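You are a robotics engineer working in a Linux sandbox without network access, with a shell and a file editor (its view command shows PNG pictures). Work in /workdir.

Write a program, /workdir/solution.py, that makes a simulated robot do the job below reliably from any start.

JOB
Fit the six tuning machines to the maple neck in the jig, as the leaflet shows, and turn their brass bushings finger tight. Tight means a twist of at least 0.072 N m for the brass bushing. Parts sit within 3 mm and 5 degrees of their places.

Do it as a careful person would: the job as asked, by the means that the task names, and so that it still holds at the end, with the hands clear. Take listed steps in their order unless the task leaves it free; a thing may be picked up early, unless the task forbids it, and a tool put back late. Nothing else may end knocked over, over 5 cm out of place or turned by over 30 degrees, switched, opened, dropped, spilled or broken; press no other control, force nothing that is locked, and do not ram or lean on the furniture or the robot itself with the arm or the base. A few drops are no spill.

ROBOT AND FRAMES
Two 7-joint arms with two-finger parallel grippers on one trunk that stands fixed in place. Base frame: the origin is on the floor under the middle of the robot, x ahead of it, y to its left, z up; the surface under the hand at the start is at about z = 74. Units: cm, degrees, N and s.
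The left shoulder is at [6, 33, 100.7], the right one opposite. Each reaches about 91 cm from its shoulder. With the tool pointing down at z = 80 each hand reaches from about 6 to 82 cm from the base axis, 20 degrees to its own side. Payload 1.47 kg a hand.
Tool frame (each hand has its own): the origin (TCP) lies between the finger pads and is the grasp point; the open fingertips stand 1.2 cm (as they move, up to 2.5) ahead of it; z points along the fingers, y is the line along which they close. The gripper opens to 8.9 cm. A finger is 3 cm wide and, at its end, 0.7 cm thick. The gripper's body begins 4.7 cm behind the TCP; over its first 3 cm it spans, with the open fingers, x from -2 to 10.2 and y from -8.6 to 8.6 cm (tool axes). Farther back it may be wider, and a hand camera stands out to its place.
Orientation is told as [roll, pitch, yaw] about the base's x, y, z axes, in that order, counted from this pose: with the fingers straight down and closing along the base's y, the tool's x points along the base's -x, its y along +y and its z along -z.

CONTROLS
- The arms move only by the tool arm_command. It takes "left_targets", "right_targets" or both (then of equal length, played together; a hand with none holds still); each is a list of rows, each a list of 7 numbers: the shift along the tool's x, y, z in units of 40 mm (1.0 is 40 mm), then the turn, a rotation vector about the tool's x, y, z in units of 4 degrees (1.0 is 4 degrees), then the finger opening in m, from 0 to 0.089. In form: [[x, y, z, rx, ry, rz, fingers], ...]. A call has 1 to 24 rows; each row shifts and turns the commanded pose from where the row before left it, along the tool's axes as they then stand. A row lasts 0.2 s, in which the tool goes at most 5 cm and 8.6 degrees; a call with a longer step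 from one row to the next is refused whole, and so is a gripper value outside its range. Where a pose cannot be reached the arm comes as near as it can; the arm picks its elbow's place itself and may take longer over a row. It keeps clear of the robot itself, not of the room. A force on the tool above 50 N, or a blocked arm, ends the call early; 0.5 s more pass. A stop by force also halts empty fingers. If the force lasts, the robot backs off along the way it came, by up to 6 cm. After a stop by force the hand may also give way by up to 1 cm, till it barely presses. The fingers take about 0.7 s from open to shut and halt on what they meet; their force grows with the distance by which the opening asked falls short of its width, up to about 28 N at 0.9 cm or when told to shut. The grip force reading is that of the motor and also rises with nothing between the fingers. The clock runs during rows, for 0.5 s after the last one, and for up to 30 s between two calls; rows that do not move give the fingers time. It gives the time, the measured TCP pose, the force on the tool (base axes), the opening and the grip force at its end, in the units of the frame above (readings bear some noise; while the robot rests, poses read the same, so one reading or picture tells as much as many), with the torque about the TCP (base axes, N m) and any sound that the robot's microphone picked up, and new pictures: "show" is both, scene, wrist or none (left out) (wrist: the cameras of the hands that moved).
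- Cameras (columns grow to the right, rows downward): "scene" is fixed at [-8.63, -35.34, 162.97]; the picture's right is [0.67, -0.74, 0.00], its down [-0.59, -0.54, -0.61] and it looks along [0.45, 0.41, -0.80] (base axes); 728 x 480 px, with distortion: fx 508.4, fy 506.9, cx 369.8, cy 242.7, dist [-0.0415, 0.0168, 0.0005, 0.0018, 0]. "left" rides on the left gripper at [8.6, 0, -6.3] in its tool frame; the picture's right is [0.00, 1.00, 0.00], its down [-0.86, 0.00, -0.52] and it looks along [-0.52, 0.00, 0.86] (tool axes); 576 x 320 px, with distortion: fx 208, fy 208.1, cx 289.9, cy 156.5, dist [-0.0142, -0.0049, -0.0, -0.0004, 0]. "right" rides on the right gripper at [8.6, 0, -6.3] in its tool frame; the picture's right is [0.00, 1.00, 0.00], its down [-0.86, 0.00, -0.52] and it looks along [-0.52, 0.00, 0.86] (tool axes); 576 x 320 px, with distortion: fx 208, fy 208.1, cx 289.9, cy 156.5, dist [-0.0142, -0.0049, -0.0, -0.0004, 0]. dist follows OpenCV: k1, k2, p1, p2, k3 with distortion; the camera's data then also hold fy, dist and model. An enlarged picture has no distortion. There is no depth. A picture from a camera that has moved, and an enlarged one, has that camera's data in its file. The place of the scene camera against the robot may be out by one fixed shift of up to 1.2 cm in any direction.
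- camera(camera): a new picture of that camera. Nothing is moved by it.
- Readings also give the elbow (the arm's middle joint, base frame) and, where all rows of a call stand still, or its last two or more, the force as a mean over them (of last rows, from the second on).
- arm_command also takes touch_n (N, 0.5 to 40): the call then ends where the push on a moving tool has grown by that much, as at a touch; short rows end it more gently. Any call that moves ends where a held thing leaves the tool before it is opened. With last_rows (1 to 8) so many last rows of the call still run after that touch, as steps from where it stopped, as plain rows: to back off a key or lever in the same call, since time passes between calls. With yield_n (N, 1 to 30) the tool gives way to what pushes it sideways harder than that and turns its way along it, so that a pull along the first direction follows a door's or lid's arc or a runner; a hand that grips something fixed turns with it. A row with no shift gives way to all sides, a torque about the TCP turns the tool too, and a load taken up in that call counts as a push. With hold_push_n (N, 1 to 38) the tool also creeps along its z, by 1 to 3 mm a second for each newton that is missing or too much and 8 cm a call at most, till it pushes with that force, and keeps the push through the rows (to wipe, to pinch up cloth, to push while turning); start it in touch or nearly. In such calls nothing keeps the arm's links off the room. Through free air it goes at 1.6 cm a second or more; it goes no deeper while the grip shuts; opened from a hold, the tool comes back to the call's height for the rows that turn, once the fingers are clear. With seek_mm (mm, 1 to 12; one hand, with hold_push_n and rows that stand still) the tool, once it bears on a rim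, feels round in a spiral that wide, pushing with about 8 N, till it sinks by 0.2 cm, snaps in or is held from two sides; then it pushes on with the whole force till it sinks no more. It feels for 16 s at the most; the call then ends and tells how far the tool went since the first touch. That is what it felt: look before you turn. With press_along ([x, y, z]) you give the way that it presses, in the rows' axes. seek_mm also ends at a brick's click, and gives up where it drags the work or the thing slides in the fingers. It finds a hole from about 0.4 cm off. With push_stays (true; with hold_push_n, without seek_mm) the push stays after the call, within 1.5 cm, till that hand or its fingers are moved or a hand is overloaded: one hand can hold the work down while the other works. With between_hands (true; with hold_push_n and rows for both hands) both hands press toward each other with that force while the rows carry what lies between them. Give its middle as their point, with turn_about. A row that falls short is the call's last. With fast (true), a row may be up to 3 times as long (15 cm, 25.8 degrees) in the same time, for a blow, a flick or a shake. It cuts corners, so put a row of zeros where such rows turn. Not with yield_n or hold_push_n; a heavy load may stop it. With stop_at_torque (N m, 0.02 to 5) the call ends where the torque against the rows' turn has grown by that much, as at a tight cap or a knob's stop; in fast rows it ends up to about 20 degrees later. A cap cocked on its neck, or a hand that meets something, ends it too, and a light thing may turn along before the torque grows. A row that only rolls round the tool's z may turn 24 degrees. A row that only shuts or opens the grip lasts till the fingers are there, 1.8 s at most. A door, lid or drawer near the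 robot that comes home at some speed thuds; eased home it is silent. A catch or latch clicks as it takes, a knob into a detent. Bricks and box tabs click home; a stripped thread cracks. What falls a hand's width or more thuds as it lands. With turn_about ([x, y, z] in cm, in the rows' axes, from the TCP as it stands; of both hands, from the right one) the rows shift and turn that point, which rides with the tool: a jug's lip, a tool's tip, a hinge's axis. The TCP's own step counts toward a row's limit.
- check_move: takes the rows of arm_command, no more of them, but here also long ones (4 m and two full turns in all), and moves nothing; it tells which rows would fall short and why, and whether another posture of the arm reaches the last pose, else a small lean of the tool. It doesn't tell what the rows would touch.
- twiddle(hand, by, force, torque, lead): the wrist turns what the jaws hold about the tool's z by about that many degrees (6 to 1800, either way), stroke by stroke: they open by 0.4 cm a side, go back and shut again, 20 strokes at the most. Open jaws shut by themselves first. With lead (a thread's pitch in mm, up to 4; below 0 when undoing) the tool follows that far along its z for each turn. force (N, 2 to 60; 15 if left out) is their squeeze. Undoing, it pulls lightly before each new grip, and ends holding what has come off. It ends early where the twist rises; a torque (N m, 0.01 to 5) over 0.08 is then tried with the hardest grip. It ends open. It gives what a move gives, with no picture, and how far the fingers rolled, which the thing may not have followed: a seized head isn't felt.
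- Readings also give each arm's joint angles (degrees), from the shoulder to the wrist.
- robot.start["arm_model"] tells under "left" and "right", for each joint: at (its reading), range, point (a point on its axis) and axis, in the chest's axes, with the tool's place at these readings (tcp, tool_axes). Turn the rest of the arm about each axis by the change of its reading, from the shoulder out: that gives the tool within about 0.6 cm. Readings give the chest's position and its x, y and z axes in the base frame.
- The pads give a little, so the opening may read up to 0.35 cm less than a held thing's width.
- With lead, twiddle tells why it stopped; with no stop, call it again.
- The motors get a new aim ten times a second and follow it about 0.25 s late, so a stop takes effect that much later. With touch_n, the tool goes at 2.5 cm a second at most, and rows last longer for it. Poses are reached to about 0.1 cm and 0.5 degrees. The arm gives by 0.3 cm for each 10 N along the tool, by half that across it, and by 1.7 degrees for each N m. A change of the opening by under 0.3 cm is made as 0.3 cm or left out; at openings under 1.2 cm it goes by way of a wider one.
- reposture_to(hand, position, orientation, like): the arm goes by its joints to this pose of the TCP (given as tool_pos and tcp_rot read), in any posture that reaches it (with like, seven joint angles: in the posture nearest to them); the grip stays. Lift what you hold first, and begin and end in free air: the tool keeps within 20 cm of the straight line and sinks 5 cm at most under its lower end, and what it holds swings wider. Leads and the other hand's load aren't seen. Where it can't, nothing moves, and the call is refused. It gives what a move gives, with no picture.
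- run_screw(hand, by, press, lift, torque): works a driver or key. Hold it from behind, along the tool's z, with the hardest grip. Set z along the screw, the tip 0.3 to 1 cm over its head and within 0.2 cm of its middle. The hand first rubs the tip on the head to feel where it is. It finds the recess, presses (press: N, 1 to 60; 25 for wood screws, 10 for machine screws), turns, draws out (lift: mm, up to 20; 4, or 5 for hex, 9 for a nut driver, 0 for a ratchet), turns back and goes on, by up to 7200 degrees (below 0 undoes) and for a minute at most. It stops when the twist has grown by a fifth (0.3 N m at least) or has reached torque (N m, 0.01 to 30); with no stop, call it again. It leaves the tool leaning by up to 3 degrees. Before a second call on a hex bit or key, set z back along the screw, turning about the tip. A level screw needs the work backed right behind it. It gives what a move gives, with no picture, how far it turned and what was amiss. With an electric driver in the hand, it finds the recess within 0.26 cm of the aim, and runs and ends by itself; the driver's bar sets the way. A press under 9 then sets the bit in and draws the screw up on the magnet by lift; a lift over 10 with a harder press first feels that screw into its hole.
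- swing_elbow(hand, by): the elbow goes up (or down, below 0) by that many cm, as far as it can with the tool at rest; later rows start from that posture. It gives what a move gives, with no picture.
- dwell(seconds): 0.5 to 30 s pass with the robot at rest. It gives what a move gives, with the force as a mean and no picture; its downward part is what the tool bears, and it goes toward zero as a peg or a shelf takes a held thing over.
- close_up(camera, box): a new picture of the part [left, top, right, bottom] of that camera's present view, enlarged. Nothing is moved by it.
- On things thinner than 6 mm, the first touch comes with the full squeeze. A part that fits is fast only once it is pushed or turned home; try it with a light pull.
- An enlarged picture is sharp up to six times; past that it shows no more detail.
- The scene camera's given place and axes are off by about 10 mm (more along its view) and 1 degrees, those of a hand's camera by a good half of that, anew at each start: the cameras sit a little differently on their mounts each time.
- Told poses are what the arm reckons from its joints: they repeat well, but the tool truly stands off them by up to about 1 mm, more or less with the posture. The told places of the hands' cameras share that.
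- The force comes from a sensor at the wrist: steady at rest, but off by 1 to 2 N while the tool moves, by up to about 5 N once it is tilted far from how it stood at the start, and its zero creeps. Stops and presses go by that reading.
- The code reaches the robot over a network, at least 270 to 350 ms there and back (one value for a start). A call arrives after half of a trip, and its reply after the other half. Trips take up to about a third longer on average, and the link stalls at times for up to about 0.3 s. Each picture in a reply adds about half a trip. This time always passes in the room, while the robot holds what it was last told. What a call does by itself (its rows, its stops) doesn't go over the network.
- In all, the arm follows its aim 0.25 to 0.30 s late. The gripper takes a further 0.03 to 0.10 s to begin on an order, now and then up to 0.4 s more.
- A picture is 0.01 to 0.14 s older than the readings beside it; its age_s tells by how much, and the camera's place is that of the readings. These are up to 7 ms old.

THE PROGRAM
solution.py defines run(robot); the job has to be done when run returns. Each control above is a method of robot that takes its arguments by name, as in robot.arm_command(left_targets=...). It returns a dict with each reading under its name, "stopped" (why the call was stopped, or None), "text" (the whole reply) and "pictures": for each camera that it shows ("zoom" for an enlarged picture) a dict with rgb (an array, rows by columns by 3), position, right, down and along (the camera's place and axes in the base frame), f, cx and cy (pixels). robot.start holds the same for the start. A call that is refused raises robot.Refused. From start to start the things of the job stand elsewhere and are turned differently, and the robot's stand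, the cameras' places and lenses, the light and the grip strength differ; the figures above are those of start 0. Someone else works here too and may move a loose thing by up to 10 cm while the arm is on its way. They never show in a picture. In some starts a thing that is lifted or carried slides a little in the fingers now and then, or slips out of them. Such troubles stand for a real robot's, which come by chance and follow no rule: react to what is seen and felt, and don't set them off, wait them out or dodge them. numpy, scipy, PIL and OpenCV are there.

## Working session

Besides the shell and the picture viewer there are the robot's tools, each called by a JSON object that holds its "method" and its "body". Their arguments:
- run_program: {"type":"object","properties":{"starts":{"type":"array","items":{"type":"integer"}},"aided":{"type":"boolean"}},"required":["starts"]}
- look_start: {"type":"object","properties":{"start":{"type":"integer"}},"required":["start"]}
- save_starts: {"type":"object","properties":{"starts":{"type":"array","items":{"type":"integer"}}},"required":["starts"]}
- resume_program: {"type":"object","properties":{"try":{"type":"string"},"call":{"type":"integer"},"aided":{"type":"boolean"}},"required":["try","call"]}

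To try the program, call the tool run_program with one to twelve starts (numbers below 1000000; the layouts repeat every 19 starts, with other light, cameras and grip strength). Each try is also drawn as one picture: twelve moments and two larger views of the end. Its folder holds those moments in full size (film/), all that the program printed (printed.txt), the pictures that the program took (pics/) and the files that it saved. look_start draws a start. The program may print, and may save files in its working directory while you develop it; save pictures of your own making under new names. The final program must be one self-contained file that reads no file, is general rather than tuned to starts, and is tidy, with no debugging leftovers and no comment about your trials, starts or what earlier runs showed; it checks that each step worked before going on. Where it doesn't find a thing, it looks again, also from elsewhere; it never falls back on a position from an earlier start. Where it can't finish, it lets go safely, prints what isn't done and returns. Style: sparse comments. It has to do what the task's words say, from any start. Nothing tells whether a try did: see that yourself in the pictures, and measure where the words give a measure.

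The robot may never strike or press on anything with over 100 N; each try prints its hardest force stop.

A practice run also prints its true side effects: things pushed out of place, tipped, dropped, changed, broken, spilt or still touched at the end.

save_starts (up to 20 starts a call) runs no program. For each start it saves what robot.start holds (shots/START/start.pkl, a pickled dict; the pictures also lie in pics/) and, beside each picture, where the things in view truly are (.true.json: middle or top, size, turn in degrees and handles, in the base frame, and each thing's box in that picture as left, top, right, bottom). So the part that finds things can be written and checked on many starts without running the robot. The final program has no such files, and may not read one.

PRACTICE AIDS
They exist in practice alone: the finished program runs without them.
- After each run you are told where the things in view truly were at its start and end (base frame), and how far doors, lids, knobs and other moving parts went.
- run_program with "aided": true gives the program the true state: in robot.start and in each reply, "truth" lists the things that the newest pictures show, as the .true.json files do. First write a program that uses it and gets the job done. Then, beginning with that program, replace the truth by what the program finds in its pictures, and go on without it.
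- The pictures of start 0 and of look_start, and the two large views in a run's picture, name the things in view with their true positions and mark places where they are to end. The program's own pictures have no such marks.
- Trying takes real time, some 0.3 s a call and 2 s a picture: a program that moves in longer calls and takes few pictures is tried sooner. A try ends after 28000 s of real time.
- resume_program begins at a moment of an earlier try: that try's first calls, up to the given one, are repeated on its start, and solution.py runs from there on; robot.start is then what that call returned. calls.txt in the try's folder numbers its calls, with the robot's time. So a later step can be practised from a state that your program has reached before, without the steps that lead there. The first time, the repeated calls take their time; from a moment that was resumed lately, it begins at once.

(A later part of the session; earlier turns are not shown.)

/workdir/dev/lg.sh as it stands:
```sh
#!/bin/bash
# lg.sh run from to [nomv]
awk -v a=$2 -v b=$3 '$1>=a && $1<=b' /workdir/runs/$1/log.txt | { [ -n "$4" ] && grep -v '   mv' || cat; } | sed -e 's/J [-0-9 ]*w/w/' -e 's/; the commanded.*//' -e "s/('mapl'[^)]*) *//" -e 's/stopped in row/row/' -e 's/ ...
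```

```bash
cd /workdir && dev/lg.sh 027_start196 215 460 nomv | grep -v "truth" | awk '/pic.*search/{printf "%s ",$3; next}{print}' | cut -c1-170; echo; dev/lg.sh 027_start200 240 650 nomv | grep  "identify\|DROP\|PRINT\|STEP\|pic.*search" | awk '/pic.*search/{printf "%s ",$3; next}{print}' | cut -c1-170
```

```text
 219 DROP tuning machine [46.1 -8.6 85. ] from jig [ 2.5 -1.9]
 219 PRINT dev drop; trying again
 221 STEP fit_tuner (0,) call 100 real 163
38 39 40 41  252 pic 42 inspect
 256 pic 43 inspect
 256 fit identify [42, 43] 0.40 [41.4 -3.04 75.91] y88.4 t3.8 d [ 0.04 -0.1 -0.03] [ 2.7 2.7 -1.5]
 256 fit identify [42, 43] 0.46 [41.32 -3.05 75.8 ] y87.7 t4.2 d [-0.02 0.07 -0.1 ] [ 2.8 3. -2.2]
 256 fit identify [42, 43] 0.51 [41.21 -2.97 75.58] y87.0 t6.7 d [-0.11 0.11 -0.3 ] [5.6 3.8 7.2]
 256 fit identify [42, 43] 0.33 [38.35 -2.83 76.42] y-85.0 t7.6 d [ 0.19 -0.04 0.17] [ 6.9 -3.2 -5.2]
 256 fit identify [42, 43] 0.32 [38.35 -2.99 76.22] y-85.2 t2.9 d [ 0.26 -0. -0.08] [-2.9 -0.2 4.8]
 256 fit identify [42, 43] 0.34 [38.41 -3.46 77.45] y54.4 t115.8 d [0.22 0.06 0.15] [-12.2 13.6 3.4]
 256 fit identify [42, 43] 0.38 [41.5 -2.72 75.94] y95.8 t6.0 d [0.18 0.04 0.06] [ 2.5 5.5 -4. ]
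 256 fit identify [42, 43] 0.39 [41.14 -2.85 76.07] y88.1 t19.5 d [-0.09 0.12 -0.04] [3.3 1.5 7.1]
 256 fit identify [42, 43] 0.34 [41.2 -2.87 75.13] y99.1 t22.9 d [ 0.12 -0.1 0.28] [-2.2 -0.8 -1.3]
 256 fit identify [42, 43] 0.16 [35.98 0.39 74.43] y30.2 t146.7 d [ 0.08 -0.11 0.46] [-5.4 -0.4 -3.6]
 256 fit identify [42, 43] 0.32 [41.23 -3.43 77.16] y-109.4 t162.0 d [0.01 0.15 0.13] [-1.9 11. 7. ]
 256 fit identify [42, 43] 0.33 [41.16 -2.63 75.23] y82.5 t34.1 d [-0.14 0.23 -0.29] [3.4 0.8 4.9]
 256 fit identify [42, 43] 0.43 [41.18 -3.07 75.62] y86.6 t3.5 d [-0.11 0. -0.13] [12.2 2.1 6.2]
 256 fit identify [42, 43] 0.36 [40.97 -3.61 76.94] y-111.2 t142.8 d [-0.1 0.18 0.03] [-9.6 6.4 4.6]
 256 fit identify [42, 43] 0.37 [41.25 -2.85 76.11] y93.8 t12.0 d [ 0.02 -0.03 0.13] [-3.8 5.6 -6.4]
 256 fit identify [42, 43] 0.36 [40.72 -2.23 75.25] y89.5 t39.7 d [-0.21 0.05 0.15] [-10.7 -5.6 -2.2]
 256 fit identify [42, 43] 0.31 [38.39 -2.75 76.19] y-83.7 t13.3 d [ 0.2 -0.01 0.15] [ 0.2 -8.1 -5.2]
 256 identify tuning machine [42, 43] 0.51 [41.21 -2.97 75.58] y87.0 t6.7 foot 75.44
 256 PRINT a tuning machine is not where it was; trying again
 256 STEP fit_tuner (0,) call 113 real 215
44 45 46 47  314 pic 48 inspect
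 317 pic 49 inspect
 317 fit identify [48, 49] 0.94 [ 44.26 -10.44 77.02] y11.3 t0.1 d [-0.01 0.05 -0.13] [0.1 0.1 1.3]
 317 identify tuning machine [48, 49] 0.94 [ 44.26 -10.44 77.02] y11.3 t0.1 foot 77.02
 320 pic 50 pick
 320 fit pick [50] 1.00 [ 44.27 -10.46 77.03] y11.6 t0.0 d [-0.01 -0.02 0. ] [ 0. -0. 0.3]
 330 pic 51 fit_tuner
 330 fit gauge [51] 0.95 [45.65 -2.92 81.44] y-90.2 t0.3 d [-0.05 0. -0. ] [0.4 0.1 0.5]
 335 pic 52 fit_tuner
 335 fit gauge [52] 0.95 [45.69 -2.99 77.56] y-89.6 t0.4 d [ 0. -0. -0.] [ 0.2 0.1 -0.1]
 335 fit sight_jig [52] 0.95 [43.49 -6.79 74.05] y0.2 t0.0 d [-0.07 -0.02 -0. ] [0. 0. 0.1]
 342 pic 53 fit_tuner
 342 fit sight_jig [53] 1.00 [43.49 -6.77 74.05] y0.2 t0.0 d [-0.07 -0.01 -0. ] [0. 0. 0.1]
 342 fit seated [53] 0.95 [45.58 -3. 76.43] y-89.7 t1.0 d [-0.01 -0.02 0. ] [-0.8 -0.6 0.1]
 342 STEP fit_tuner (1,) call 144 real 283
 346 pic 54 inspect
 350 pic 55 inspect
 350 fit identify [54, 55] 0.22 [ 40.06 -11.8 77.26] y89.7 t5.0 d [-0.08 -0.18 0.45] [ -5. -0.8 -10.3]
 350 fit identify [54, 55] 0.16 [ 36.69 -12.52 74.88] y151.3 t100.6 d [-0.09 0.13 -0. ] [ 4.4 1.5 -8.8]
 350 fit identify [54, 55] 0.13 [ 37.31 -13.3 75.54] y169.7 t105.4 d [ 0.04 -0. 0.17] [-1.4 0.1 -0.3]
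 350 fit identify [54, 55] 0.18 [ 37.42 -13.33 74.4 ] y180.0 t102.0 d [-0.19 -0.12 -0.54] [ 2. 1.9 -0.1]
 350 fit identify [54, 55] 0.20 [ 36.67 -12.39 75.21] y149.8 t101.8 d [0.25 0.16 0.33] [ 3.5 1.7 -0.2]
 350 fit identify [54, 55] 0.11 [ 35.81 -12.05 73.95] y117.8 t101.5 d [-0.01 0.09 -0.02] [ 1.7 -1.9 -2.2]
 350 fit identify [54, 55] 0.10 [ 37.93 -12.72 73.89] y-140.0 t101.9 d [ 0.07 -0.07 -0.14] [0.5 2.6 0. ]
 350 fit identify [54, 55] 0.19 [ 36.21 -12.57 75.96] y137.6 t111.8 d [0.22 0.01 0.47] [ -8.9 -1.3 -17.3]
 350 fit identify [54, 55] 0.17 [ 37.1 -13.33 74.94] y-178.0 t119.6 d [-0.13 0.19 0.18] [-0.9 0.5 0.8]
 350 fit identify [54, 55] 0.18 [ 36.58 -13.28 75.11] y163.1 t116.5 d [-0.15 0.22 -0. ] [ 1.4 -4.4 1.3]
 350 fit identify [54, 55] 0.25 [ 37.18 -13.48 75.87] y179.6 t99.2 d [ 0.15 -0.02 0.18] [ 4.9 -0.1 -2.1]
 350 fit identify [54, 55] 0.16 [ 37.31 -13.36 74.91] y-162.0 t106.0 d [ 0.28 0.13 -0.03] [-5.1 5.3 1.5]
 350 fit identify [54, 55] 0.15 [ 35.02 -12.08 74.72] y120.0 t153.1 d [ 0. 0.24 -0.26] [-1.9 1.9 7.6]
 350 fit identify [54, 55] 0.32 [ 37.26 -13.1 81.7 ] y92.1 t143.3 d [ 0.17 0.15 -0.09] [-11.7 -5.9 -12.9]
 350 fit identify [54, 55] 0.11 [ 38.15 -13.64 74.75] y-155.6 t121.5 d [-0.01 -0.21 0.23] [ 0.3 -6.4 3.3]
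 350 fit identify [54, 55] 0.22 [ 37.42 -13.64 77.26] y-163.9 t87.9 d [ 0.43 -0.21 0.17] [ 2.4 -0.4 6. ]
 350 fit identify [54, 55] 0.15 [ 35.28 -12.6 74.54] y126.9 t152.2 d [ 0.13 0.17 -0.06] [-3.9 -3. -6. ]
 350 identify tuning machine [54, 55] 0.32 [ 37.26 -13.1 81.7 ] y92.1 t143.3 foot 78.47
 350 PRINT a tuning machine is not where it was; trying again
 350 STEP fit_tuner (1,) call 148 real 309
56 57 58 59  404 pic 60 inspect
 408 pic 61 inspect
 408 fit identify [60, 61] 0.22 [39.9 0.96 75.86] y3.8 t4.5 d [-0.16 0.26 -0.31] [ 1.1 4.4 -6.3]
 408 fit identify [60, 61] 0.25 [40.88 -2.72 80.33] y-175.9 t112.8 d [0.11 0.02 0.15] [-9. 0.7 -5.7]
 408 fit identify [60, 61] 0.15 [41.12 -2.6 79.95] y-156.1 t107.0 d [ 0.04 -0.07 0.14] [-4.7 3.5 4. ]
 408 fit identify [60, 61] 0.27 [39.4 1.35 76.07] y164.7 t115.9 d [-0.13 -0.26 0.43] [-3.1 10.7 -2.5]
 408 fit identify [60, 61] 0.16 [41.28 -2.55 80.19] y-155.6 t104.7 d [ 0.15 -0.09 0.43] [-1. 0.4 -5.6]
 408 fit identify [60, 61] 0.15 [40.41 -2.5 79.62] y178.6 t107.4 d [-0.03 0.18 -0.32] [-3.4 6.5 -1.2]
 408 fit identify [60, 61] 0.17 [39.04 0.62 80.45] y-135.0 t16.3 d [-0.34 0.21 -0.6 ] [ 1.9 16.2 -6.1]
 408 fit identify [60, 61] 0.22 [38.42 -0.88 81.33] y77.2 t151.8 d [-0.29 0.23 0.09] [6.5 3. 5.5]
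 408 fit identify [60, 61] 0.15 [39.15 -0.59 80.99] y67.2 t142.9 d [ 0.37 -0. 0.09] [-4. -7. 12.5]
 408 fit identify [60, 61] 0.13 [39.93 0.57 81.04] y22.2 t134.1 d [ 0.12 0.12 -0.39] [-10.9 -0.5 -6. ]
 408 fit identify [60, 61] 0.16 [40.43 -1.14 80.23] y-131.3 t44.6 d [0.24 0.02 0.41] [-3.1 -4.5 -4. ]
 408 fit identify [60, 61] 0.10 [40.54 1.16 81.24] y1.0 t141.1 d [-0.04 0.32 -0.16] [ -4.8 -0.7 -10.7]
 408 fit identify [60, 61] 0.17 [38.94 0.37 80.13] y43.1 t146.3 d [-0.08 0.09 -0.39] [ 0.2 -4.9 9.5]
 408 fit identify [60, 61] 0.18 [39.77 0.09 79.89] y-118.6 t31.8 d [-0.03 0.16 -0.02] [ 6.1 -10.8 0.2]
 408 fit identify [60, 61] 0.34 [39.48 -1.1 79.4 ] y-142.5 t56.4 d [ 0.19 0.31 -0.41] [-4.9 -2.9 -4.3]
 408 fit identify [60, 61] 0.32 [39.47 -0.97 79.23] y-159.0 t56.6 d [-0.07 -0.09 -0.13] [-17.6 6.4 -7.6]
 408 fit identify [60, 61] 0.17 [38. 0.38 73.08] y148.9 t124.1 d [-0.23 0.04 0.05] [ 5. -1.8 2.7]
 408 identify tuning machine [60, 61] 0.34 [39.48 -1.1 79.4 ] y-142.5 t56.4 foot 78.45
 408 PRINT a tuning machine is not where it was; trying again
 408 STEP fit_tuner (1,) call 163 real 367
62 63 64 65  451 pic 66 inspect
 455 pic 67 inspect
 455 fit identify [66, 67] 0.13 [46.96 0.9 75.38] y6.7 t7.2 d [ 0.17 -0.35 -0.35] [-7.1 -1. 6.7]
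 455 fit identify [66, 67] 0.28 [46.84 0.04 75.74] y178.2 t89.6 d [-0.09 -0.31 -0. ] [0.5 0.5 8.2]
 455 fit identify [66, 67] 0.26 [47.83 1.52 75.9 ] y-89.5 t90.9 d [ 0.2 -0.16 0.98] [-1.2 -0.9 0.5]
 455 fit identify [66, 67] 0.22 [46.93 0.26 75.94] y-174.6 t110.6 d [-0. 0.11 -0.01] [-6.7 2.4 5.5]
 455 fit identify [66, 67] 0.26 [47.87 1.4 74.96] y-86.8 t90.1 d [ 0.15 -0.18 -0.06] [-6.3 -0.9 -6.8]
 455 fit identify [66, 67] 0.19 [46.81 0.16 75.95] y171.5 t108.1 d [ 0.05 0.06 -0.11] [-4.5 -2.1 1.4]
 455 fit identify [66, 67] 0.27 [47.68 0.84 76.07] y165.2 t108.5 d [-0.02 -0.16 -0.32] [ 5.4 -3.8 -5.9]
 455 fit identify [66, 67] 0.18 [46.13 1.09 74.23] y164.4 t76.3 d [-0.02 -0.1 0.12] [ 4.5 -3.2 -0.4]
 455 fit identify [66, 67] 0.21 [47.75 1.82 75.61] y-76.4 t93.8 d [ 0.08 -0.13 0.3 ] [1.3 1.9 3.6]
 455 fit identify [66, 67] 0.23 [46.62 0.22 75.48] y162.2 t89.7 d [ 0.1 -0.27 -0.12] [6.2 0.6 2.1]
 455 fit identify [66, 67] 0.23 [46.86 0.06 75.83] y-178.9 t100.2 d [-0. -0.12 0.01] [-4.8 0.9 1.1]
 455 fit identify [66, 67] 0.14 [47.71 0.71 75.76] y23.3 t37.8 d [0.29 0.13 0.28] [-6.9 8.2 -6.3]
 455 fit identify [66, 67] 0.23 [47.89 1.08 76.27] y-90.6 t96.8 d [ 0.18 -0.2 0.69] [-9.2 -0.6 9.5]
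 455 fit identify [66, 67] 0.24 [47.28 0.53 75.4 ] y-137.9 t91.3 d [-0.03 -0.12 -0.24] [0.5 5.6 2. ]
 455 fit identify [66, 67] 0.13 [47.72 1.34 76.72] y109.6 t96.0 d [ 0.12 -0.09 -0.01] [-3. -3.1 2. ]
 455 fit identify [66, 67] 0.20 [47.61 1.33 76.36] y105.6 t86.3 d [ 0.16 -0.1 0.26] [ 1.3 -6.2 4.7]
 455 fit identify [66, 67] 0.16 [46.84 0.39 75.54] y-179.8 t123.2 d [ 0.14 -0.05 0.49] [-3.7 -7. -0.7]
 455 identify tuning machine [66, 67] 0.28 [46.84 0.04 75.74] y178.2 t89.6 foot 74.75
 455 PRINT a tuning machine is not where it was; trying again
 455 STEP fit_tuner (1,) call 176 real 415

 247 DROP tuning machine [54.4 -5.1 85.3] from jig [ 0.9 -3.2]
 247 PRINT dev drop; trying again
 249 STEP fit_tuner (0,) call 109 real 178
38 39  279 fit identify [40, 41] 0.98 [46.76 12.32 74.13] y174.0 t0.2 d [-0.05 0.01 -0.05] [-0.1 0.2 4. ]
 279 identify tuning machine [40, 41] 0.98 [46.76 12.32 74.13] y174.0 t0.2 foot 74.13
 306 STEP fit_tuner (1,) call 134 real 233
 313 fit identify [46, 47] 0.99 [ 66.36 -18.99 74.16] y-109.8 t0.3 d [0.01 0.07 0.08] [ 0.2 -0.1 0.2]
 313 identify tuning machine [46, 47] 0.99 [ 66.36 -18.99 74.16] y-109.8 t0.3 foot 74.15
 334 DROP tuning machine [ 62.7 -13.3 84. ] from jig [ 9.2 -11.4]
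 334 PRINT dev drop; trying again
 338 STEP fit_tuner (1,) call 151 real 259
49  349 fit identify [50, 51] 0.87 [ 66.54 -19.26 74.07] y-102.3 t0.3 d [-0. 0.12 -0.22] [ 0.1 -0.3 -2.3]
 349 identify tuning machine [50, 51] 0.87 [ 66.54 -19.26 74.07] y-102.3 t0.3 foot 74.07
 375 STEP fit_tuner (2,) call 173 real 294
 382 fit identify [56, 57] 0.99 [ 46.89 -26.21 74.07] y174.3 t0.7 d [-0.03 -0.05 0. ] [-0.7 -0.2 4.3]
 382 identify tuning machine [56, 57] 0.99 [ 46.89 -26.21 74.07] y174.3 t0.7 foot 74.06
 393 PRINT the tuning machine slipped out of the fingers; trying again
 397 STEP fit_tuner (2,) call 186 real 311
59  412 fit identify [60, 61] 0.99 [ 46.99 -25.41 74.05] y175.0 t0.8 d [-0.04 0.04 -0.02] [-0.7 -0.2 5. ]
 412 identify tuning machine [60, 61] 0.99 [ 46.99 -25.41 74.05] y175.0 t0.8 foot 74.03
 428 DROP tuning machine [54.2 -9. 85.6] from jig [ 0.7 -7.1]
 428 PRINT dev drop; trying again
 429 STEP fit_tuner (2,) call 202 real 343
63  445 fit identify [64, 65] 0.95 [ 44.75 -16.32 74.05] y-152.2 t0.6 d [ 0.05 -0.05 -0.05] [-0.6 -0.2 -2.2]
 445 identify tuning machine [64, 65] 0.95 [ 44.75 -16.32 74.05] y-152.2 t0.6 foot 74.04
 471 STEP fit_tuner (3,) call 224 real 382
 478 fit identify [70, 71] 0.89 [ 69.4 -33.77 74.08] y82.9 t1.1 d [ 0.1 -0.01 0.01] [-0.6 0.9 2.9]
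 478 identify tuning machine [70, 71] 0.89 [ 69.4 -33.77 74.08] y82.9 t1.1 foot 74.06
 495 DROP tuning machine [57.2 -9.2 86.1] from jig [ 3.6 -7.3]
 495 PRINT dev drop; trying again
 496 STEP fit_tuner (3,) call 238 real 402
73  518 fit identify [74, 75] 0.99 [ 64.82 -20.83 74.07] y-100.4 t0.6 d [-0.01 -0.02 0. ] [-0.5 -0.4 -0.4]
 518 identify tuning machine [74, 75] 0.99 [ 64.82 -20.83 74.07] y-100.4 t0.6 foot 74.06
 561 STEP fit_tuner (4,) call 271 real 463
 569 fit identify [81, 82] 0.99 [ 33.98 -34.46 74.1 ] y-106.6 t0.4 d [ 0.05 -0.07 0.02] [ 0.3 -0.3 3.4]
 569 identify tuning machine [81, 82] 0.99 [ 33.98 -34.46 74.1 ] y-106.6 t0.4 foot 74.09
 585 DROP tuning machine [ 46.5 -11.3 85.2] from jig [-7.1 -9.4]
 585 PRINT dev drop; trying again
 586 STEP fit_tuner (4,) call 285 real 487
84  601 fit identify [85, 86] 0.61 [ 43.5 -16.18 74.52] y-169.4 t9.0 d [ 0.06 0.05 -0.13] [1.8 8.8 0.3]
 601 fit identify [85, 86] 0.61 [ 43.5 -16.18 74.52] y-169.4 t9.0 d [ 0.06 0.05 -0.13] [1.8 8.8 0.3]
 601 fit identify [85, 86] 0.40 [ 43.21 -16.25 74.37] y-163.6 t3.2 d [ 0.08 -0.02 -0.03] [-1. 3.1 -3.6]
 601 fit identify [85, 86] 0.60 [ 43.48 -16.19 74.48] y-169.3 t9.8 d [ 0.01 -0.14 0.11] [ 1.8 9.6 10.5]
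 601 fit identify [85, 86] 0.35 [ 42.61 -16.23 75.2 ] y-40.9 t106.5 d [ 0.07 0.05 -0.1 ] [10.6 3.7 -3.4]
 601 fit identify [85, 86] 0.36 [ 44.41 -16.44 75.24] y53.0 t91.8 d [-0.04 -0.23 0.26] [ 3.4 -2.5 -1.8]
 601 fit identify [85, 86] 0.33 [ 44.11 -16.14 75.12] y175.6 t85.3 d [-0.07 -0.07 0.22] [ 0.4 4.7 -0.2]
 601 fit identify [85, 86] 0.68 [ 43.39 -16.1 74.5 ] y-169.6 t14.9 d [ 0.14 -0.02 -0.08] [ 6.2 24.5 10.2]
 601 fit identify [85, 86] 0.80 [ 43.29 -16.13 74.61] y-167.0 t21.8 d [-0.24 0.08 -0.1 ] [-2.9 5.8 12.2]
 601 fit identify [85, 86] 0.72 [ 43.03 -16.17 74.74] y-160.7 t36.4 d [-0.06 -0.04 -0.03] [-2. -8.1 -4.5]
 601 fit identify [85, 86] 0.40 [ 42.95 -16.27 74.4 ] y-159.8 t6.2 d [ 0.02 0.11 -0.14] [-5. 16.9 0.2]
 601 fit identify [85, 86] 0.74 [ 43.2 -16.14 74.58] y-165.8 t19.3 d [ 0.01 0.08 -0.13] [-4.2 2.6 -6.4]
 601 fit identify [85, 86] 0.21 [ 45.26 -20.27 77.74] y-107.0 t136.6 d [ 0.01 -0.23 0.39] [-5.4 -3. -5.9]
 601 fit identify [85, 86] 0.31 [ 46.61 -19.27 73.19] y102.6 t19.1 d [ 0.12 -0.01 -0.05] [-0.9 -4.5 2.4]
 601 fit identify [85, 86] 0.39 [ 46.45 -18.01 73.4 ] y100.5 t54.1 d [ 0. 0.15 -0.23] [ 11.5 -13.8 -3. ]
 601 fit identify [85, 86] 0.31 [ 45.91 -17.45 73.16] y113.2 t49.0 d [-0.02 0.12 -0.17] [ 7. -8.3 -4. ]
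 601 fit identify [85, 86] 0.42 [ 43.79 -16.04 74.89] y179.6 t36.8 d [ 0.03 -0.09 -0.13] [1.3 6.6 6.4]
 601 identify tuning machine [85, 86] 0.80 [ 43.29 -16.13 74.61] y-167.0 t21.8 foot 74.10
 642 STEP fit_tuner (5,) call 309 real 543
 648 fit identify [91, 92] 0.26 [ 52.12 -12.27 75.79] y124.1 t13.2 d [ 0.08 -0.16 0.01] [-10.2 -8.5 -5.8]
 648 fit identify [91, 92] 0.81 [ 52.86 -11.46 75.39] y-69.9 t106.5 d [ 0.12 0.07 -0.07] [ 1.9 -1.9 0.1]
 648 fit identify [91, 92] 0.87 [ 52.84 -11.41 75.35] y-66.2 t106.1 d [ 0.14 0. -0.2 ] [ 1. -1.8 -6.2]
 648 fit identify [91, 92] 0.73 [ 52.87 -11.49 75.38] y-72.1 t106.6 d [ 0.11 0.09 -0.09] [ 2.2 -2.1 7.8]
 648 fit identify [91, 92] 0.89 [ 52.83 -11.4 75.33] y-65.8 t106.0 d [ 0.08 0.04 -0.08] [ 1.2 -1.6 -15.8]
 648 fit identify [91, 92] 0.43 [ 51.89 -11.75 74.95] y-70.6 t89.4 d [-0.05 0.01 0.06] [ 0.7 0.9 -0.6]
 648 fit identify [91, 92] 0.48 [ 52.96 -11.87 75.35] y-82.4 t107.2 d [ 0.06 -0.04 0.21] [-0.5 -3.2 7.6]
 648 identify tuning machine [91, 92] 0.89 [ 52.83 -11.4 75.33] y-65.8 t106.0 foot 74.01
 648 PRINT a tuning machine cannot be got at; trying again
 648 STEP fit_tuner (5,) call 313 real 553
```

```bash
cd /workdir && wc -l src/*.py && cat dev/build.sh && cat src/a_base.py src/b_shapes.py
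```

```text
  105 src/a_base.py
   71 src/b_shapes.py
  295 src/c_view.py
   31 src/d_jig.py
  142 src/e_room.py
  319 src/f_arm.py
   39 src/g_neck.py
  234 src/g_parts.py
  163 src/j_scout.py
  196 src/k_handle.py
  331 src/l_job.py
 1926 total
#!/bin/bash
# usage: build.sh [extra dev files appended]
cd /workdir; cat src/*.py > dev/sol.py; cat dev/sol.py "$@" > solution.py
"""Fit six tuning machines to a guitar neck in its jig and turn their bushings finger tight.

Lengths are in cm and angles in degrees. Poses are 4 x 4 matrices in the base frame.
"""
import collections
import contextlib
import itertools

import cv2
import numpy as np
from numpy.linalg import inv, norm
from scipy import ndimage
from scipy.spatial import ConvexHull
from scipy.spatial.transform import Rotation

TABLE = 74.0
UP = np.array([0.0, 0.0, 1.0])
FINGERS_DOWN = np.diag([-1.0, 1.0, -1.0, 1.0])


class Trouble(Exception):
    """A step did not work out."""


class NoWay(Trouble):
    """An arm cannot get to where it is wanted."""


class Stuck(Exception):
    """The job cannot go on."""


# ---------------------------------------------------------------- poses

def shift(x, y=0.0, z=0.0):
    T = np.eye(4)
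    T[:3, 3] = x if np.ndim(x) else (x, y, z)
    return T


def turn(x, y=0.0, z=0.0):
    T = np.eye(4)
    T[:3, :3] = cv2.Rodrigues(np.radians(np.array(x if np.ndim(x) else (x, y, z), float)))[0]
    return T


def yawed(angle):
    return turn(0, 0, angle)


def nudge(six):
    return shift(six[:3]) @ turn(six[3:6])


def carry(T, points):
    return np.asarray(points, float) @ T[:3, :3].T + T[:3, 3]


def spot(T):
    return T[:3, 3].copy()


def attitude(T):
    return shift(-T[:3, 3]) @ T


def rotvec(T):
    return Rotation.from_matrix(T[:3, :3]).as_rotvec(degrees=True)


def unit(v):
    return v / np.maximum(norm(v, axis=-1, keepdims=True), 1e-9)


def bearing(v):
    return float(np.degrees(np.arctan2(v[1], v[0])))


def heading(angle):
    return np.array([np.cos(np.radians(angle)), np.sin(np.radians(angle)), 0.0])


def wrap(angle, period=360.0):
    return (angle + period / 2) % period - period / 2


def tilt(T):
    return float(np.degrees(np.arccos(np.clip(T[2, 2], -1, 1))))


def swing(a, b):
    """The shortest turn that takes direction a to direction b."""
    axis = np.cross(a, b)
    return turn(unit(axis) * np.degrees(np.arctan2(norm(axis), np.dot(a, b))))


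def grid(*axes):
    return np.array(list(itertools.product(*axes)), float)


def tool_pose(point, yaw, pitch=0.0):
    """A positive pitch raises the camera's side of the hand."""
    return shift(point) @ yawed(yaw) @ turn(0, pitch, 0) @ FINGERS_DOWN


# ---------------------------------------------------------------- shapes of the things

def at_height(outline, z):
    return np.c_[outline, np.full(len(outline), z)]


def ring(radius, z, n=20):
    angles = np.arange(n) * 2 * np.pi / n
    return at_height(radius * np.c_[np.cos(angles), np.sin(angles)], z)


def prism(outline, low, high):
    return np.vstack([at_height(outline[:, :2], low), at_height(outline[:, :2], high)])


def mirrored(half):
    half = np.array(half, float)
    return np.vstack([half, half[::-1] * (-1, 1)])


def rectangle(x0, x1, y0, y1):
    return np.array([[x0, y0], [x1, y0], [x1, y1], [x0, y1]], float)


# Jig: origin on the table under the middle of the pockets, x toward the leaflet, y toward the heel.
FLOOR, CHAMFER, PLATE_TOP, BED = 2.4, 2.88, 3.0, 3.6
PLATE = rectangle(-7.5, 7.5, -7.0, 6.8)
POSTS = [(side * 2.1, y) for side in (1, -1) for y in (3.8, 0.0, -3.8)]
POCKET = np.array([[-1.04, -1.045], [1.44, -1.045], [1.44, -0.848], [2.107, -0.848], [2.107, -1.697],
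                   [4.245, -1.697], [4.245, 0.893], [2.107, 0.893], [2.107, 0.044], [1.44, 0.044],
                   [1.44, 1.045], [-1.04, 1.045]])
POCKETS = [POCKET * np.sign(x) + (x, y) for x, y in POSTS]
SEATS = [shift(x, y, FLOOR) @ yawed(-90 * np.sign(x)) for x, y in POSTS]
JIG = [prism(PLATE, 0, PLATE_TOP), prism(rectangle(-4.6, 4.6, 6, 51), 0, 1.2),
       prism(rectangle(-4.3, 4.3, 43, 50), 0, BED), prism(rectangle(-3.8, 3.8, 46.1, 47.3), 0, 7.7)]

# Leaflet: origin under the middle of its lower edge, x toward its back.
SHEET = np.array([[0, -21, 0], [0, 21, 0], [13.4, 21, 26.5], [13.4, -21, 26.5]], float)
LEAFLET = [np.vstack([SHEET, at_height(rectangle(13.4, 19.3, -21, 21), 0), SHEET + (0.6, 0, 0)])]

# Tuning machine: origin under the post, y toward the key.
POST_TOP = 3.8
CASE = mirrored([[0.665, -0.91], [0.9, -0.675], [0.9, 1.055], [0.665, 1.29]])
KEY_OUTLINE = mirrored([[0.52, 2.29], [1.095, 2.87], [1.02, 3.72], [0.78, 3.97]]) + (0.39, 0)
KEY = np.vstack([prism(KEY_OUTLINE, 0.44, 0.7),
                 prism((KEY_OUTLINE - (0.39, 3.2)) * 0.88 + (0.39, 3.2), 0.29, 0.85)])
CHROME = [np.vstack([prism(CASE, 0, 1.2), prism(CASE * 1.08, 0.1, 1.1)]),
          prism(ring(0.3, 0, 10), 1.2, POST_TOP),
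          ring(0.22, 0, 8)[:, [0, 2, 1]].repeat(2, 0) + np.tile([[0.39, 1.3, 0.6], [0.39, 2.3, 0.6]], (8, 1))]

# Bushing: origin in the end of the shank, z toward the hexagon, x toward one of its corners.
FLANGE_FOOT, FLANGE_TOP, BUSHING_TOP, FLATS, PITCH = 0.84, 1.0, 1.5, 1.2, 0.1
HEXAGON = ring(0.697, BUSHING_TOP, 6)
BRASS = [prism(ring(0.43, 0), 0, FLANGE_FOOT), prism(ring(0.777, 0, 28), FLANGE_FOOT, FLANGE_TOP),
         prism(HEXAGON, FLANGE_TOP, BUSHING_TOP)]

# Neck: origin under the middle of the holes, y toward the heel.
HEAD_TOP, BOARD_TOP, NECK_END, BALANCE = 1.4, 2.5, 49.8, 23.3
HEAD = mirrored([[1.4, -6.89], [3.6, -5.79], [3.3, 5.79], [2.27, 8.11]])
BOARD = mirrored([[2.15, 8.4], [2.7, NECK_END]])
HOLE = ring(0.537, HEAD_TOP, 10)
NECK = [prism(HEAD, 0, HEAD_TOP), prism(BOARD * (1.02, 1), 0, BOARD_TOP + 0.2)]

PEG_BOARD = 1.0

# The hand behind its fingers, as (low corner, high corner) in the tool frame.
HAND = np.array([[(-2.2, -5.3, -8), (2.2, 5.3, -4.7)], [(-4, -5.3, -16), (4, 5.3, -7.2)],
                 [(-6, -2.2, -12), (-2, 2.2, -7.4)], [(7.6, -2.4, -9.6), (10.8, 2.4, -5.6)],
                 [(8, -2.4, -9.6), (12.2, 2.4, -6.8)], [(3, -1.5, -13), (9, 1.5, -8)],
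                 [(-4.6, -4.6, -30), (4.6, 4.6, -14)]], float)
```

```bash
cd /workdir && cat src/c_view.py src/d_jig.py
```

```text
# ---------------------------------------------------------------- pictures

CAMERA = (8.6, 0, -6.3)


def fingertip(opening):
    """How far the fingertips stand ahead of the TCP."""
    return float(np.interp(opening, [0, 0.6, 2, 3.5, 5, 7, 8.9], [2.42, 2.46, 2.5, 2.42, 2.25, 1.85, 1.2]))


def finger_boxes(opening):
    """(low corner, high corner) of the parts of both fingers, in the tool frame."""
    half, tip = opening / 2, fingertip(opening)
    one = [((-1.5, half, tip - 6), (1.5, half + 0.7, tip)),
           ((-1.5, half, tip - 6), (1.5, half + 1.45, tip - 2.4)),
           ((-1.9, half + 0.3, tip - 9), (1.9, half + 4.1, tip - 5.0))]
    other = [((a[0], -b[1], a[2]), (b[0], -a[1], b[2])) for a, b in one]
    return np.array(one + other)


def camera_pose(picture):
    u, _, vt = np.linalg.svd(np.stack([picture["right"], picture["down"], picture["along"]], 1))
    T = shift(picture["position"])
    T[:3, :3] = u @ vt
    return T


class View:
    """A picture from a hand camera, with the place it was taken from."""

    def __init__(self, picture, eye, opening):
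        self.picture, self.eye, self.opening = picture, eye, opening
        self.rgb = picture["rgb"].astype(np.float32)
        self.told = shift(-eye.offset) @ camera_pose(picture)
        self.tool = self.told @ inv(eye.mount)

    @property
    def camera(self):
        return self.told @ nudge(self.eye.error)

    def pixels(self, local):
        p = self.picture
        depth = np.maximum(local[..., 2], 0.5)
        x, y = local[..., 0] / depth, local[..., 1] / depth
        if "dist" in p:
            k1, k2, p1, p2, k3 = p["dist"]
            r2 = np.minimum(x * x + y * y, 3.5)
            gain = 1 + r2 * (k1 + r2 * (k2 + r2 * k3))
            x, y = (x * gain + 2 * p1 * x * y + p2 * (r2 + 2 * x * x),
                    y * gain + 2 * p2 * x * y + p1 * (r2 + 2 * y * y))
        return np.stack([p["cx"] + p["f"] * x, p["cy"] + p.get("fy", p["f"]) * y], -1)

    def project(self, points):
        return self.pixels(carry(inv(self.camera), points))

    def ray(self, pixel):
        p, local = self.picture, np.array([0.0, 0.0, 1.0])
        for _ in range(6):
            local[:2] += (pixel - self.pixels(local)) / p["f"]
        return self.camera[:3, :3] @ unit(local)

    def scale(self, point):
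        """Pixels for each cm at that point."""
        return self.picture["f"] / max(carry(inv(self.camera), point)[2], 1.0)

    def shows(self, points, margin=0.1):
        """Which of the points lie in the picture and not behind a finger."""
        uv = self.project(points)
        rows, columns = self.rgb.shape[:2]
        seen = (uv[..., 0] > 2) & (uv[..., 0] < columns - 3) & (uv[..., 1] > 2) & (uv[..., 1] < rows - 3)
        start = carry(inv(self.tool), spot(self.camera))
        way = carry(inv(self.tool), points) - start + 1e-9
        for low, high in finger_boxes(self.opening):
            a, b = (low - margin - start) / way, (high + margin - start) / way
            enter, leave = np.minimum(a, b).max(-1), np.maximum(a, b).min(-1)
            seen &= ~((enter < leave) & (enter < 1))
        return seen

    def sample(self, points, image=None):
        uv = self.project(points).astype(np.float32)
        return cv2.remap(self.rgb if image is None else image, uv[..., 0], uv[..., 1], cv2.INTER_LINEAR,
                         borderMode=cv2.BORDER_REPLICATE)


class Eye:
    """A hand camera: its told mount in the tool frame, and how far the true one is from that."""

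    def __init__(self, picture, tool):
        self.lens = {key: value for key, value in picture.items() if key != "rgb"}
        self.rows, self.columns = picture["rgb"].shape[:2]
        self.mount = shift(CAMERA) @ attitude(inv(tool) @ camera_pose(picture))
        self.offset = picture["position"] - carry(tool, CAMERA)
        self.error = np.zeros(6)
        self.table = None

    def compare(self, picture, tool):
        """Keep a running mean of how far the told places of camera and tool disagree."""
        self.offset = 0.8 * self.offset + 0.2 * (picture["position"] - carry(tool, CAMERA))

    def box(self, tool, point, width):
        """The part of the picture that spans that width around a point."""
        x, y, depth = carry(inv(tool @ self.mount @ nudge(self.error)), point)
        size = np.array([self.columns, self.rows])
        half = size / 2 * np.clip(width * self.lens["f"] / depth / self.columns, 1 / 6, 1)
        middle = np.array([self.lens["cx"], self.lens["cy"]]) + self.lens["f"] * np.array([x, y]) / depth
        middle = np.clip(middle, half, size - half)
        return [int(round(v)) for v in (*(middle - half), *(middle + half))]


class Chart:
    """A grid of cells on the xy plane of a pose; rows run along its x."""

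    def __init__(self, T, xs, ys, cell):
        self.T, self.cell, self.corner = T, cell, np.array([xs[0], ys[0]], float)
        x, y = np.meshgrid(np.arange(xs[0], xs[1], cell), np.arange(ys[0], ys[1], cell), indexing="ij")
        self.local = np.stack([x, y, 0 * x], -1)
        self.points = carry(T, self.local)
        self.shape = x.shape

    def point(self, row, column):
        return carry(self.T, np.r_[self.corner + self.cell * np.array([row, column]), 0])

    def fill(self, outline, value=1.0, image=None):
        image = np.zeros(self.shape, np.float32) if image is None else image
        corners = ((np.asarray(outline)[:, :2] - self.corner) / self.cell)[:, ::-1]
        return cv2.fillPoly(image, [np.round(corners * 16).astype(np.int32)], value, shift=4)


def blur(image, sigma):
    return cv2.GaussianBlur(image, (0, 0), sigma)


def chroma(rgb):
    """log(green / red) and log(green / blue); a colour cast only offsets them."""
    logs = np.log(rgb + 8.0)
    return np.stack([logs[..., 1] - logs[..., 0], logs[..., 1] - logs[..., 2]], -1)


def correlation(laid, seen, pattern, area):
    """How well a pattern, within its area, correlates with the seen cells around each cell."""
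    def slide(a, b):
        return cv2.filter2D(a, -1, b, borderType=cv2.BORDER_CONSTANT)

    laid, pattern = (laid - (laid * seen).sum() / (seen.sum() + 1)) * seen, pattern * area
    count = np.maximum(slide(seen, area), 1)
    s, t = slide(laid, area), slide(seen, pattern)
    spread = (np.maximum(slide(laid ** 2, area) - s * s / count, 0.003 * count)
              * np.maximum(slide(seen, pattern ** 2) - t * t / count, 0.003 * count))
    return (slide(laid, pattern) - s * t / count) / np.sqrt(spread) * np.sqrt(count / area.sum())


def best_match(view, chart, image, draw, angles, radius, screens=()):
    """Where a drawn pattern best correlates with a view laid on the chart: (score, pose)."""
    laid = view.sample(chart.points, image)
    seen = view.shows(chart.points, 0.5).astype(np.float32)
    for solid in screens:
        seen[solid.hides(chart.points - 1.5 * UP, spot(view.camera), 0.3)] = 0
    stamp = Chart(np.eye(4), (-radius, radius + 1e-6), (-radius, radius + 1e-6), chart.cell)
    best = (0.0, None)
    for angle in angles:
        pattern, area = draw(stamp, yawed(angle))
        score = correlation(laid, seen, blur(pattern, 1.0), area)
        row, column = np.unravel_index(score.argmax(), score.shape)
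        if score[row, column] > best[0]:
            best = (float(score[row, column]), shift(chart.point(row, column)) @ attitude(chart.T) @ yawed(angle))
    return best


# ---------------------------------------------------------------- fitting outlines to edges

ANY_EDGE, LIGHT_INSIDE, DARK_INSIDE, RED_INSIDE, RED_OUTSIDE, YELLOW_INSIDE = range(6)


def marks_on(loop, kind, spacing, inset=0.0):
    """Rows of (point, tangent, inward direction, kind of edge) along a closed loop."""
    loop = np.asarray(loop, float)
    ahead = np.roll(loop, -1, 0)
    axis = unit(np.cross(loop - loop.mean(0), ahead - loop.mean(0)).sum(0))
    rows, run = [], 0.0
    for a, b in zip(loop, ahead):
        length = norm(b - a) - 2 * inset
        count = int((run + length) / spacing) - int(run / spacing) if length > 0 else 0
        run += max(length, 0)
        along = unit(b - a)
        for k in range(count):
            rows.append(np.r_[a + along * (inset + length * (k + 0.5) / count), along, np.cross(axis, along), kind])
    return np.array(rows).reshape(-1, 10)


def flatten(points, eye):
    """Points as seen from the eye, on a plane square to the line of sight."""
    look = unit(points.mean(0) - eye) if points.ndim > 1 else unit(points - eye)
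    local = (points - eye) @ swing(UP, look)[:3, :3]
    return (local[:, :2] / local[:, 2:]).astype(np.float32)


def silhouette(solid, eye):
    return solid[cv2.convexHull(flatten(solid, eye) * 1000, returnPoints=False)[:, 0]]


def covered(points, solid, eye, margin=0.03):
    """Which points appear inside the outline of a convex solid, or within the margin of it."""
    flat = flatten(np.vstack([solid, points]), eye) * float(norm(solid.mean(0) - eye))
    hull = cv2.convexHull(flat[:len(solid)])
    return np.array([cv2.pointPolygonTest(hull, (float(u), float(v)), True) > -margin
                     for u, v in flat[len(solid):]], bool)


def find_edges(view, T, marks, reach):
    """For each mark in view: its point, the nearby edge's pixel, the normal there and whether there is one."""
    points = carry(T, marks[:, :3])
    seen = view.shows(points)
    marks, points = marks[seen], points[seen]
    if len(marks) == 0:
        return np.zeros((0, 3)), np.zeros((0, 2)), np.zeros((0, 2)), np.zeros(0, bool)
    uv = view.project(points)
    tangent = unit(view.project(points + 0.01 * marks[:, 3:6] @ T[:3, :3].T) - uv)
    inward = view.project(points + 0.01 * marks[:, 6:9] @ T[:3, :3].T) - uv
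    normal = np.c_[-tangent[:, 1], tangent[:, 0]]
    normal *= np.where((normal * inward).sum(1) < 0, -1, 1)[:, None]
    span = max(reach * view.scale(points.mean(0)), 2.0)
    steps = np.arange(-np.ceil(span) - 2, np.ceil(span) + 2.1, 0.5)
    lines = uv[:, None] + normal[:, None] * steps[None, :, None]
    profile = 0
    for side in (-1, 0, 1):
        q = (lines + side * tangent[:, None]).astype(np.float32)
        profile = profile + cv2.remap(view.rgb, q[..., 0], q[..., 1], cv2.INTER_CUBIC,
                                      borderMode=cv2.BORDER_REPLICATE) / 3
    slope = 2 * ndimage.gaussian_filter1d(profile, 1.6, axis=1, order=1)
    level = profile.mean(1, keepdims=True) + 8
    yellow = (slope[..., 1] / level[..., 1] - slope[..., 2] / level[..., 2]) * level[..., 1]
    strengths = np.stack([norm(slope, axis=2) / 1.5, slope.mean(2), -slope.mean(2), slope[..., 0], -slope[..., 0], yellow])
    strength = strengths[marks[:, 9].astype(int), np.arange(len(marks))]
    peak = (strength >= np.roll(strength, 1, 1)) & (strength >= np.roll(strength, -1, 1)) & (abs(steps) <= span)
    worth = np.where(peak, np.sqrt(np.maximum(strength, 0)) * np.exp(-0.5 * (steps / span) ** 2), 0)
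    at = np.clip(worth.argmax(1), 1, len(steps) - 2)
    before, top, after = (strength[np.arange(len(marks)), at + k] for k in (-1, 0, 1))
    offset = steps[at] + 0.5 * np.clip(0.5 * (before - after) / np.minimum(before - 2 * top + after, -1e-6), -1, 1)
    found = (worth.max(1) > 0) & (top > 1.2 + 0.012 * profile.mean((1, 2)))
    return marks[:, :3], uv + normal * offset[:, None], normal, found


def fit(views, marks_of, T, slack, reaches, about=(0, 0, 0), eye=None, axes=np.eye(4), screens=()):
    """Move a thing's pose until its marks lie on edges in all views: (pose, share of marks that do).

    slack says how far it may shift along and turn about the axes; with eye, the camera's mount is fitted too.
    """
    pivot = shift(carry(T, about)) @ attitude(axes)
    relative = inv(pivot) @ T
    slack = np.r_[slack, [0.6] * 6 if eye else []]
    values = np.r_[np.zeros(6), eye.error if eye else []]

    def moved(x):
        return pivot @ nudge(x) @ relative

    def edges(view, pose, reach):
        camera = spot(view.camera)
        marks = marks_of(carry(inv(pose), camera))
        for solid in screens:
            marks = marks[~solid.hides(carry(pose, marks[:, :3]), camera, solid.margin)]
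        return find_edges(view, pose, marks, reach)

    def misses(x, found):
        pose = moved(x)
        if eye:
            eye.error = x[6:]
        return np.concatenate([((view.project(carry(pose, points)) - edge) * normal).sum(1)[ok]
                               for view, (points, edge, normal, ok) in zip(views, found)])

    share = 0.0
    scale = np.mean([view.scale(spot(pivot)) for view in views])
    for reach in reaches:
        found = [edges(view, moved(values), reach) for view in views]
        for _ in range(4):
            miss = misses(values, found)
            if len(miss) < 12:
                return T, 0.0
            weight = 1 / (1 + (miss / max(0.5, reach * scale / 3)) ** 2)
            slopes = np.stack([(misses(values + 1e-3 * step, found) - miss) / 1e-3 for step in np.eye(len(values))], 1)
            weighted = slopes.T * weight / max(1.0, reach * scale / 3) ** 2
            values = values - np.linalg.solve(weighted @ slopes + np.diag(1 / slack ** 2),
                                              weighted @ miss + values / slack ** 2)
        share = (abs(misses(values, found)) < max(1.0, 0.04 * scale)).sum() / sum(len(f[3]) for f in found)
    return moved(values), float(share)


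def best_fit(views, marks_of, starts, *arguments, **options):
    return max((fit(views, marks_of, T, *arguments, **options) for T in starts), key=lambda found: found[1])


def nearby(T, view):
    """The pose, and the same a little nearer to the camera and farther from it."""
    return [shift(step * unit((spot(view.camera) - spot(T)) * (1, 1, 0))) @ T for step in (0, -0.15, 0.15)]


# ---------------------------------------------------------------- the jig

POCKET_MARKS = np.vstack([marks_on(at_height(p, FLOOR), RED_INSIDE, 0.35, 0.3) for p in POCKETS])
PLATE_MARKS = marks_on(at_height(PLATE, CHAMFER), RED_OUTSIDE, 0.4, 0.5)


def jig_marks(eye):
    """A pocket's floor ends at the foot of a wall that faces the camera, else at the top of the wall."""
    marks = POCKET_MARKS.copy()
    facing = (unit(eye - marks[:, :3]) * marks[:, 6:9]).sum(1)
    marks[facing < 0, 2] = CHAMFER
    rim = PLATE_MARKS[((eye - PLATE_MARKS[:, :3]) * PLATE_MARKS[:, 6:9]).sum(1) > 0]
    return np.vstack([marks[(facing > 0) | (facing < -0.15)], rim])


def draw_jig(stamp, T):
    def outline(points):
        return carry(T, at_height(points, 0))

    pattern = 1 - stamp.fill(outline(PLATE))
    for pocket in POCKETS:
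        stamp.fill(outline(pocket), 1.0, pattern)
    return pattern, stamp.fill(outline(PLATE * 1.12))


def find_jig(view, around, radius):
    chart = Chart(shift(around[0], around[1], TABLE + 2.7), (-radius, radius), (-radius, radius), 0.2)
    score, T = best_match(view, chart, np.log(view.rgb[..., 0] + 15), draw_jig, np.arange(-16, 17, 4), 11.4)
    return score, None if T is None else shift(0, 0, -2.7) @ T
```

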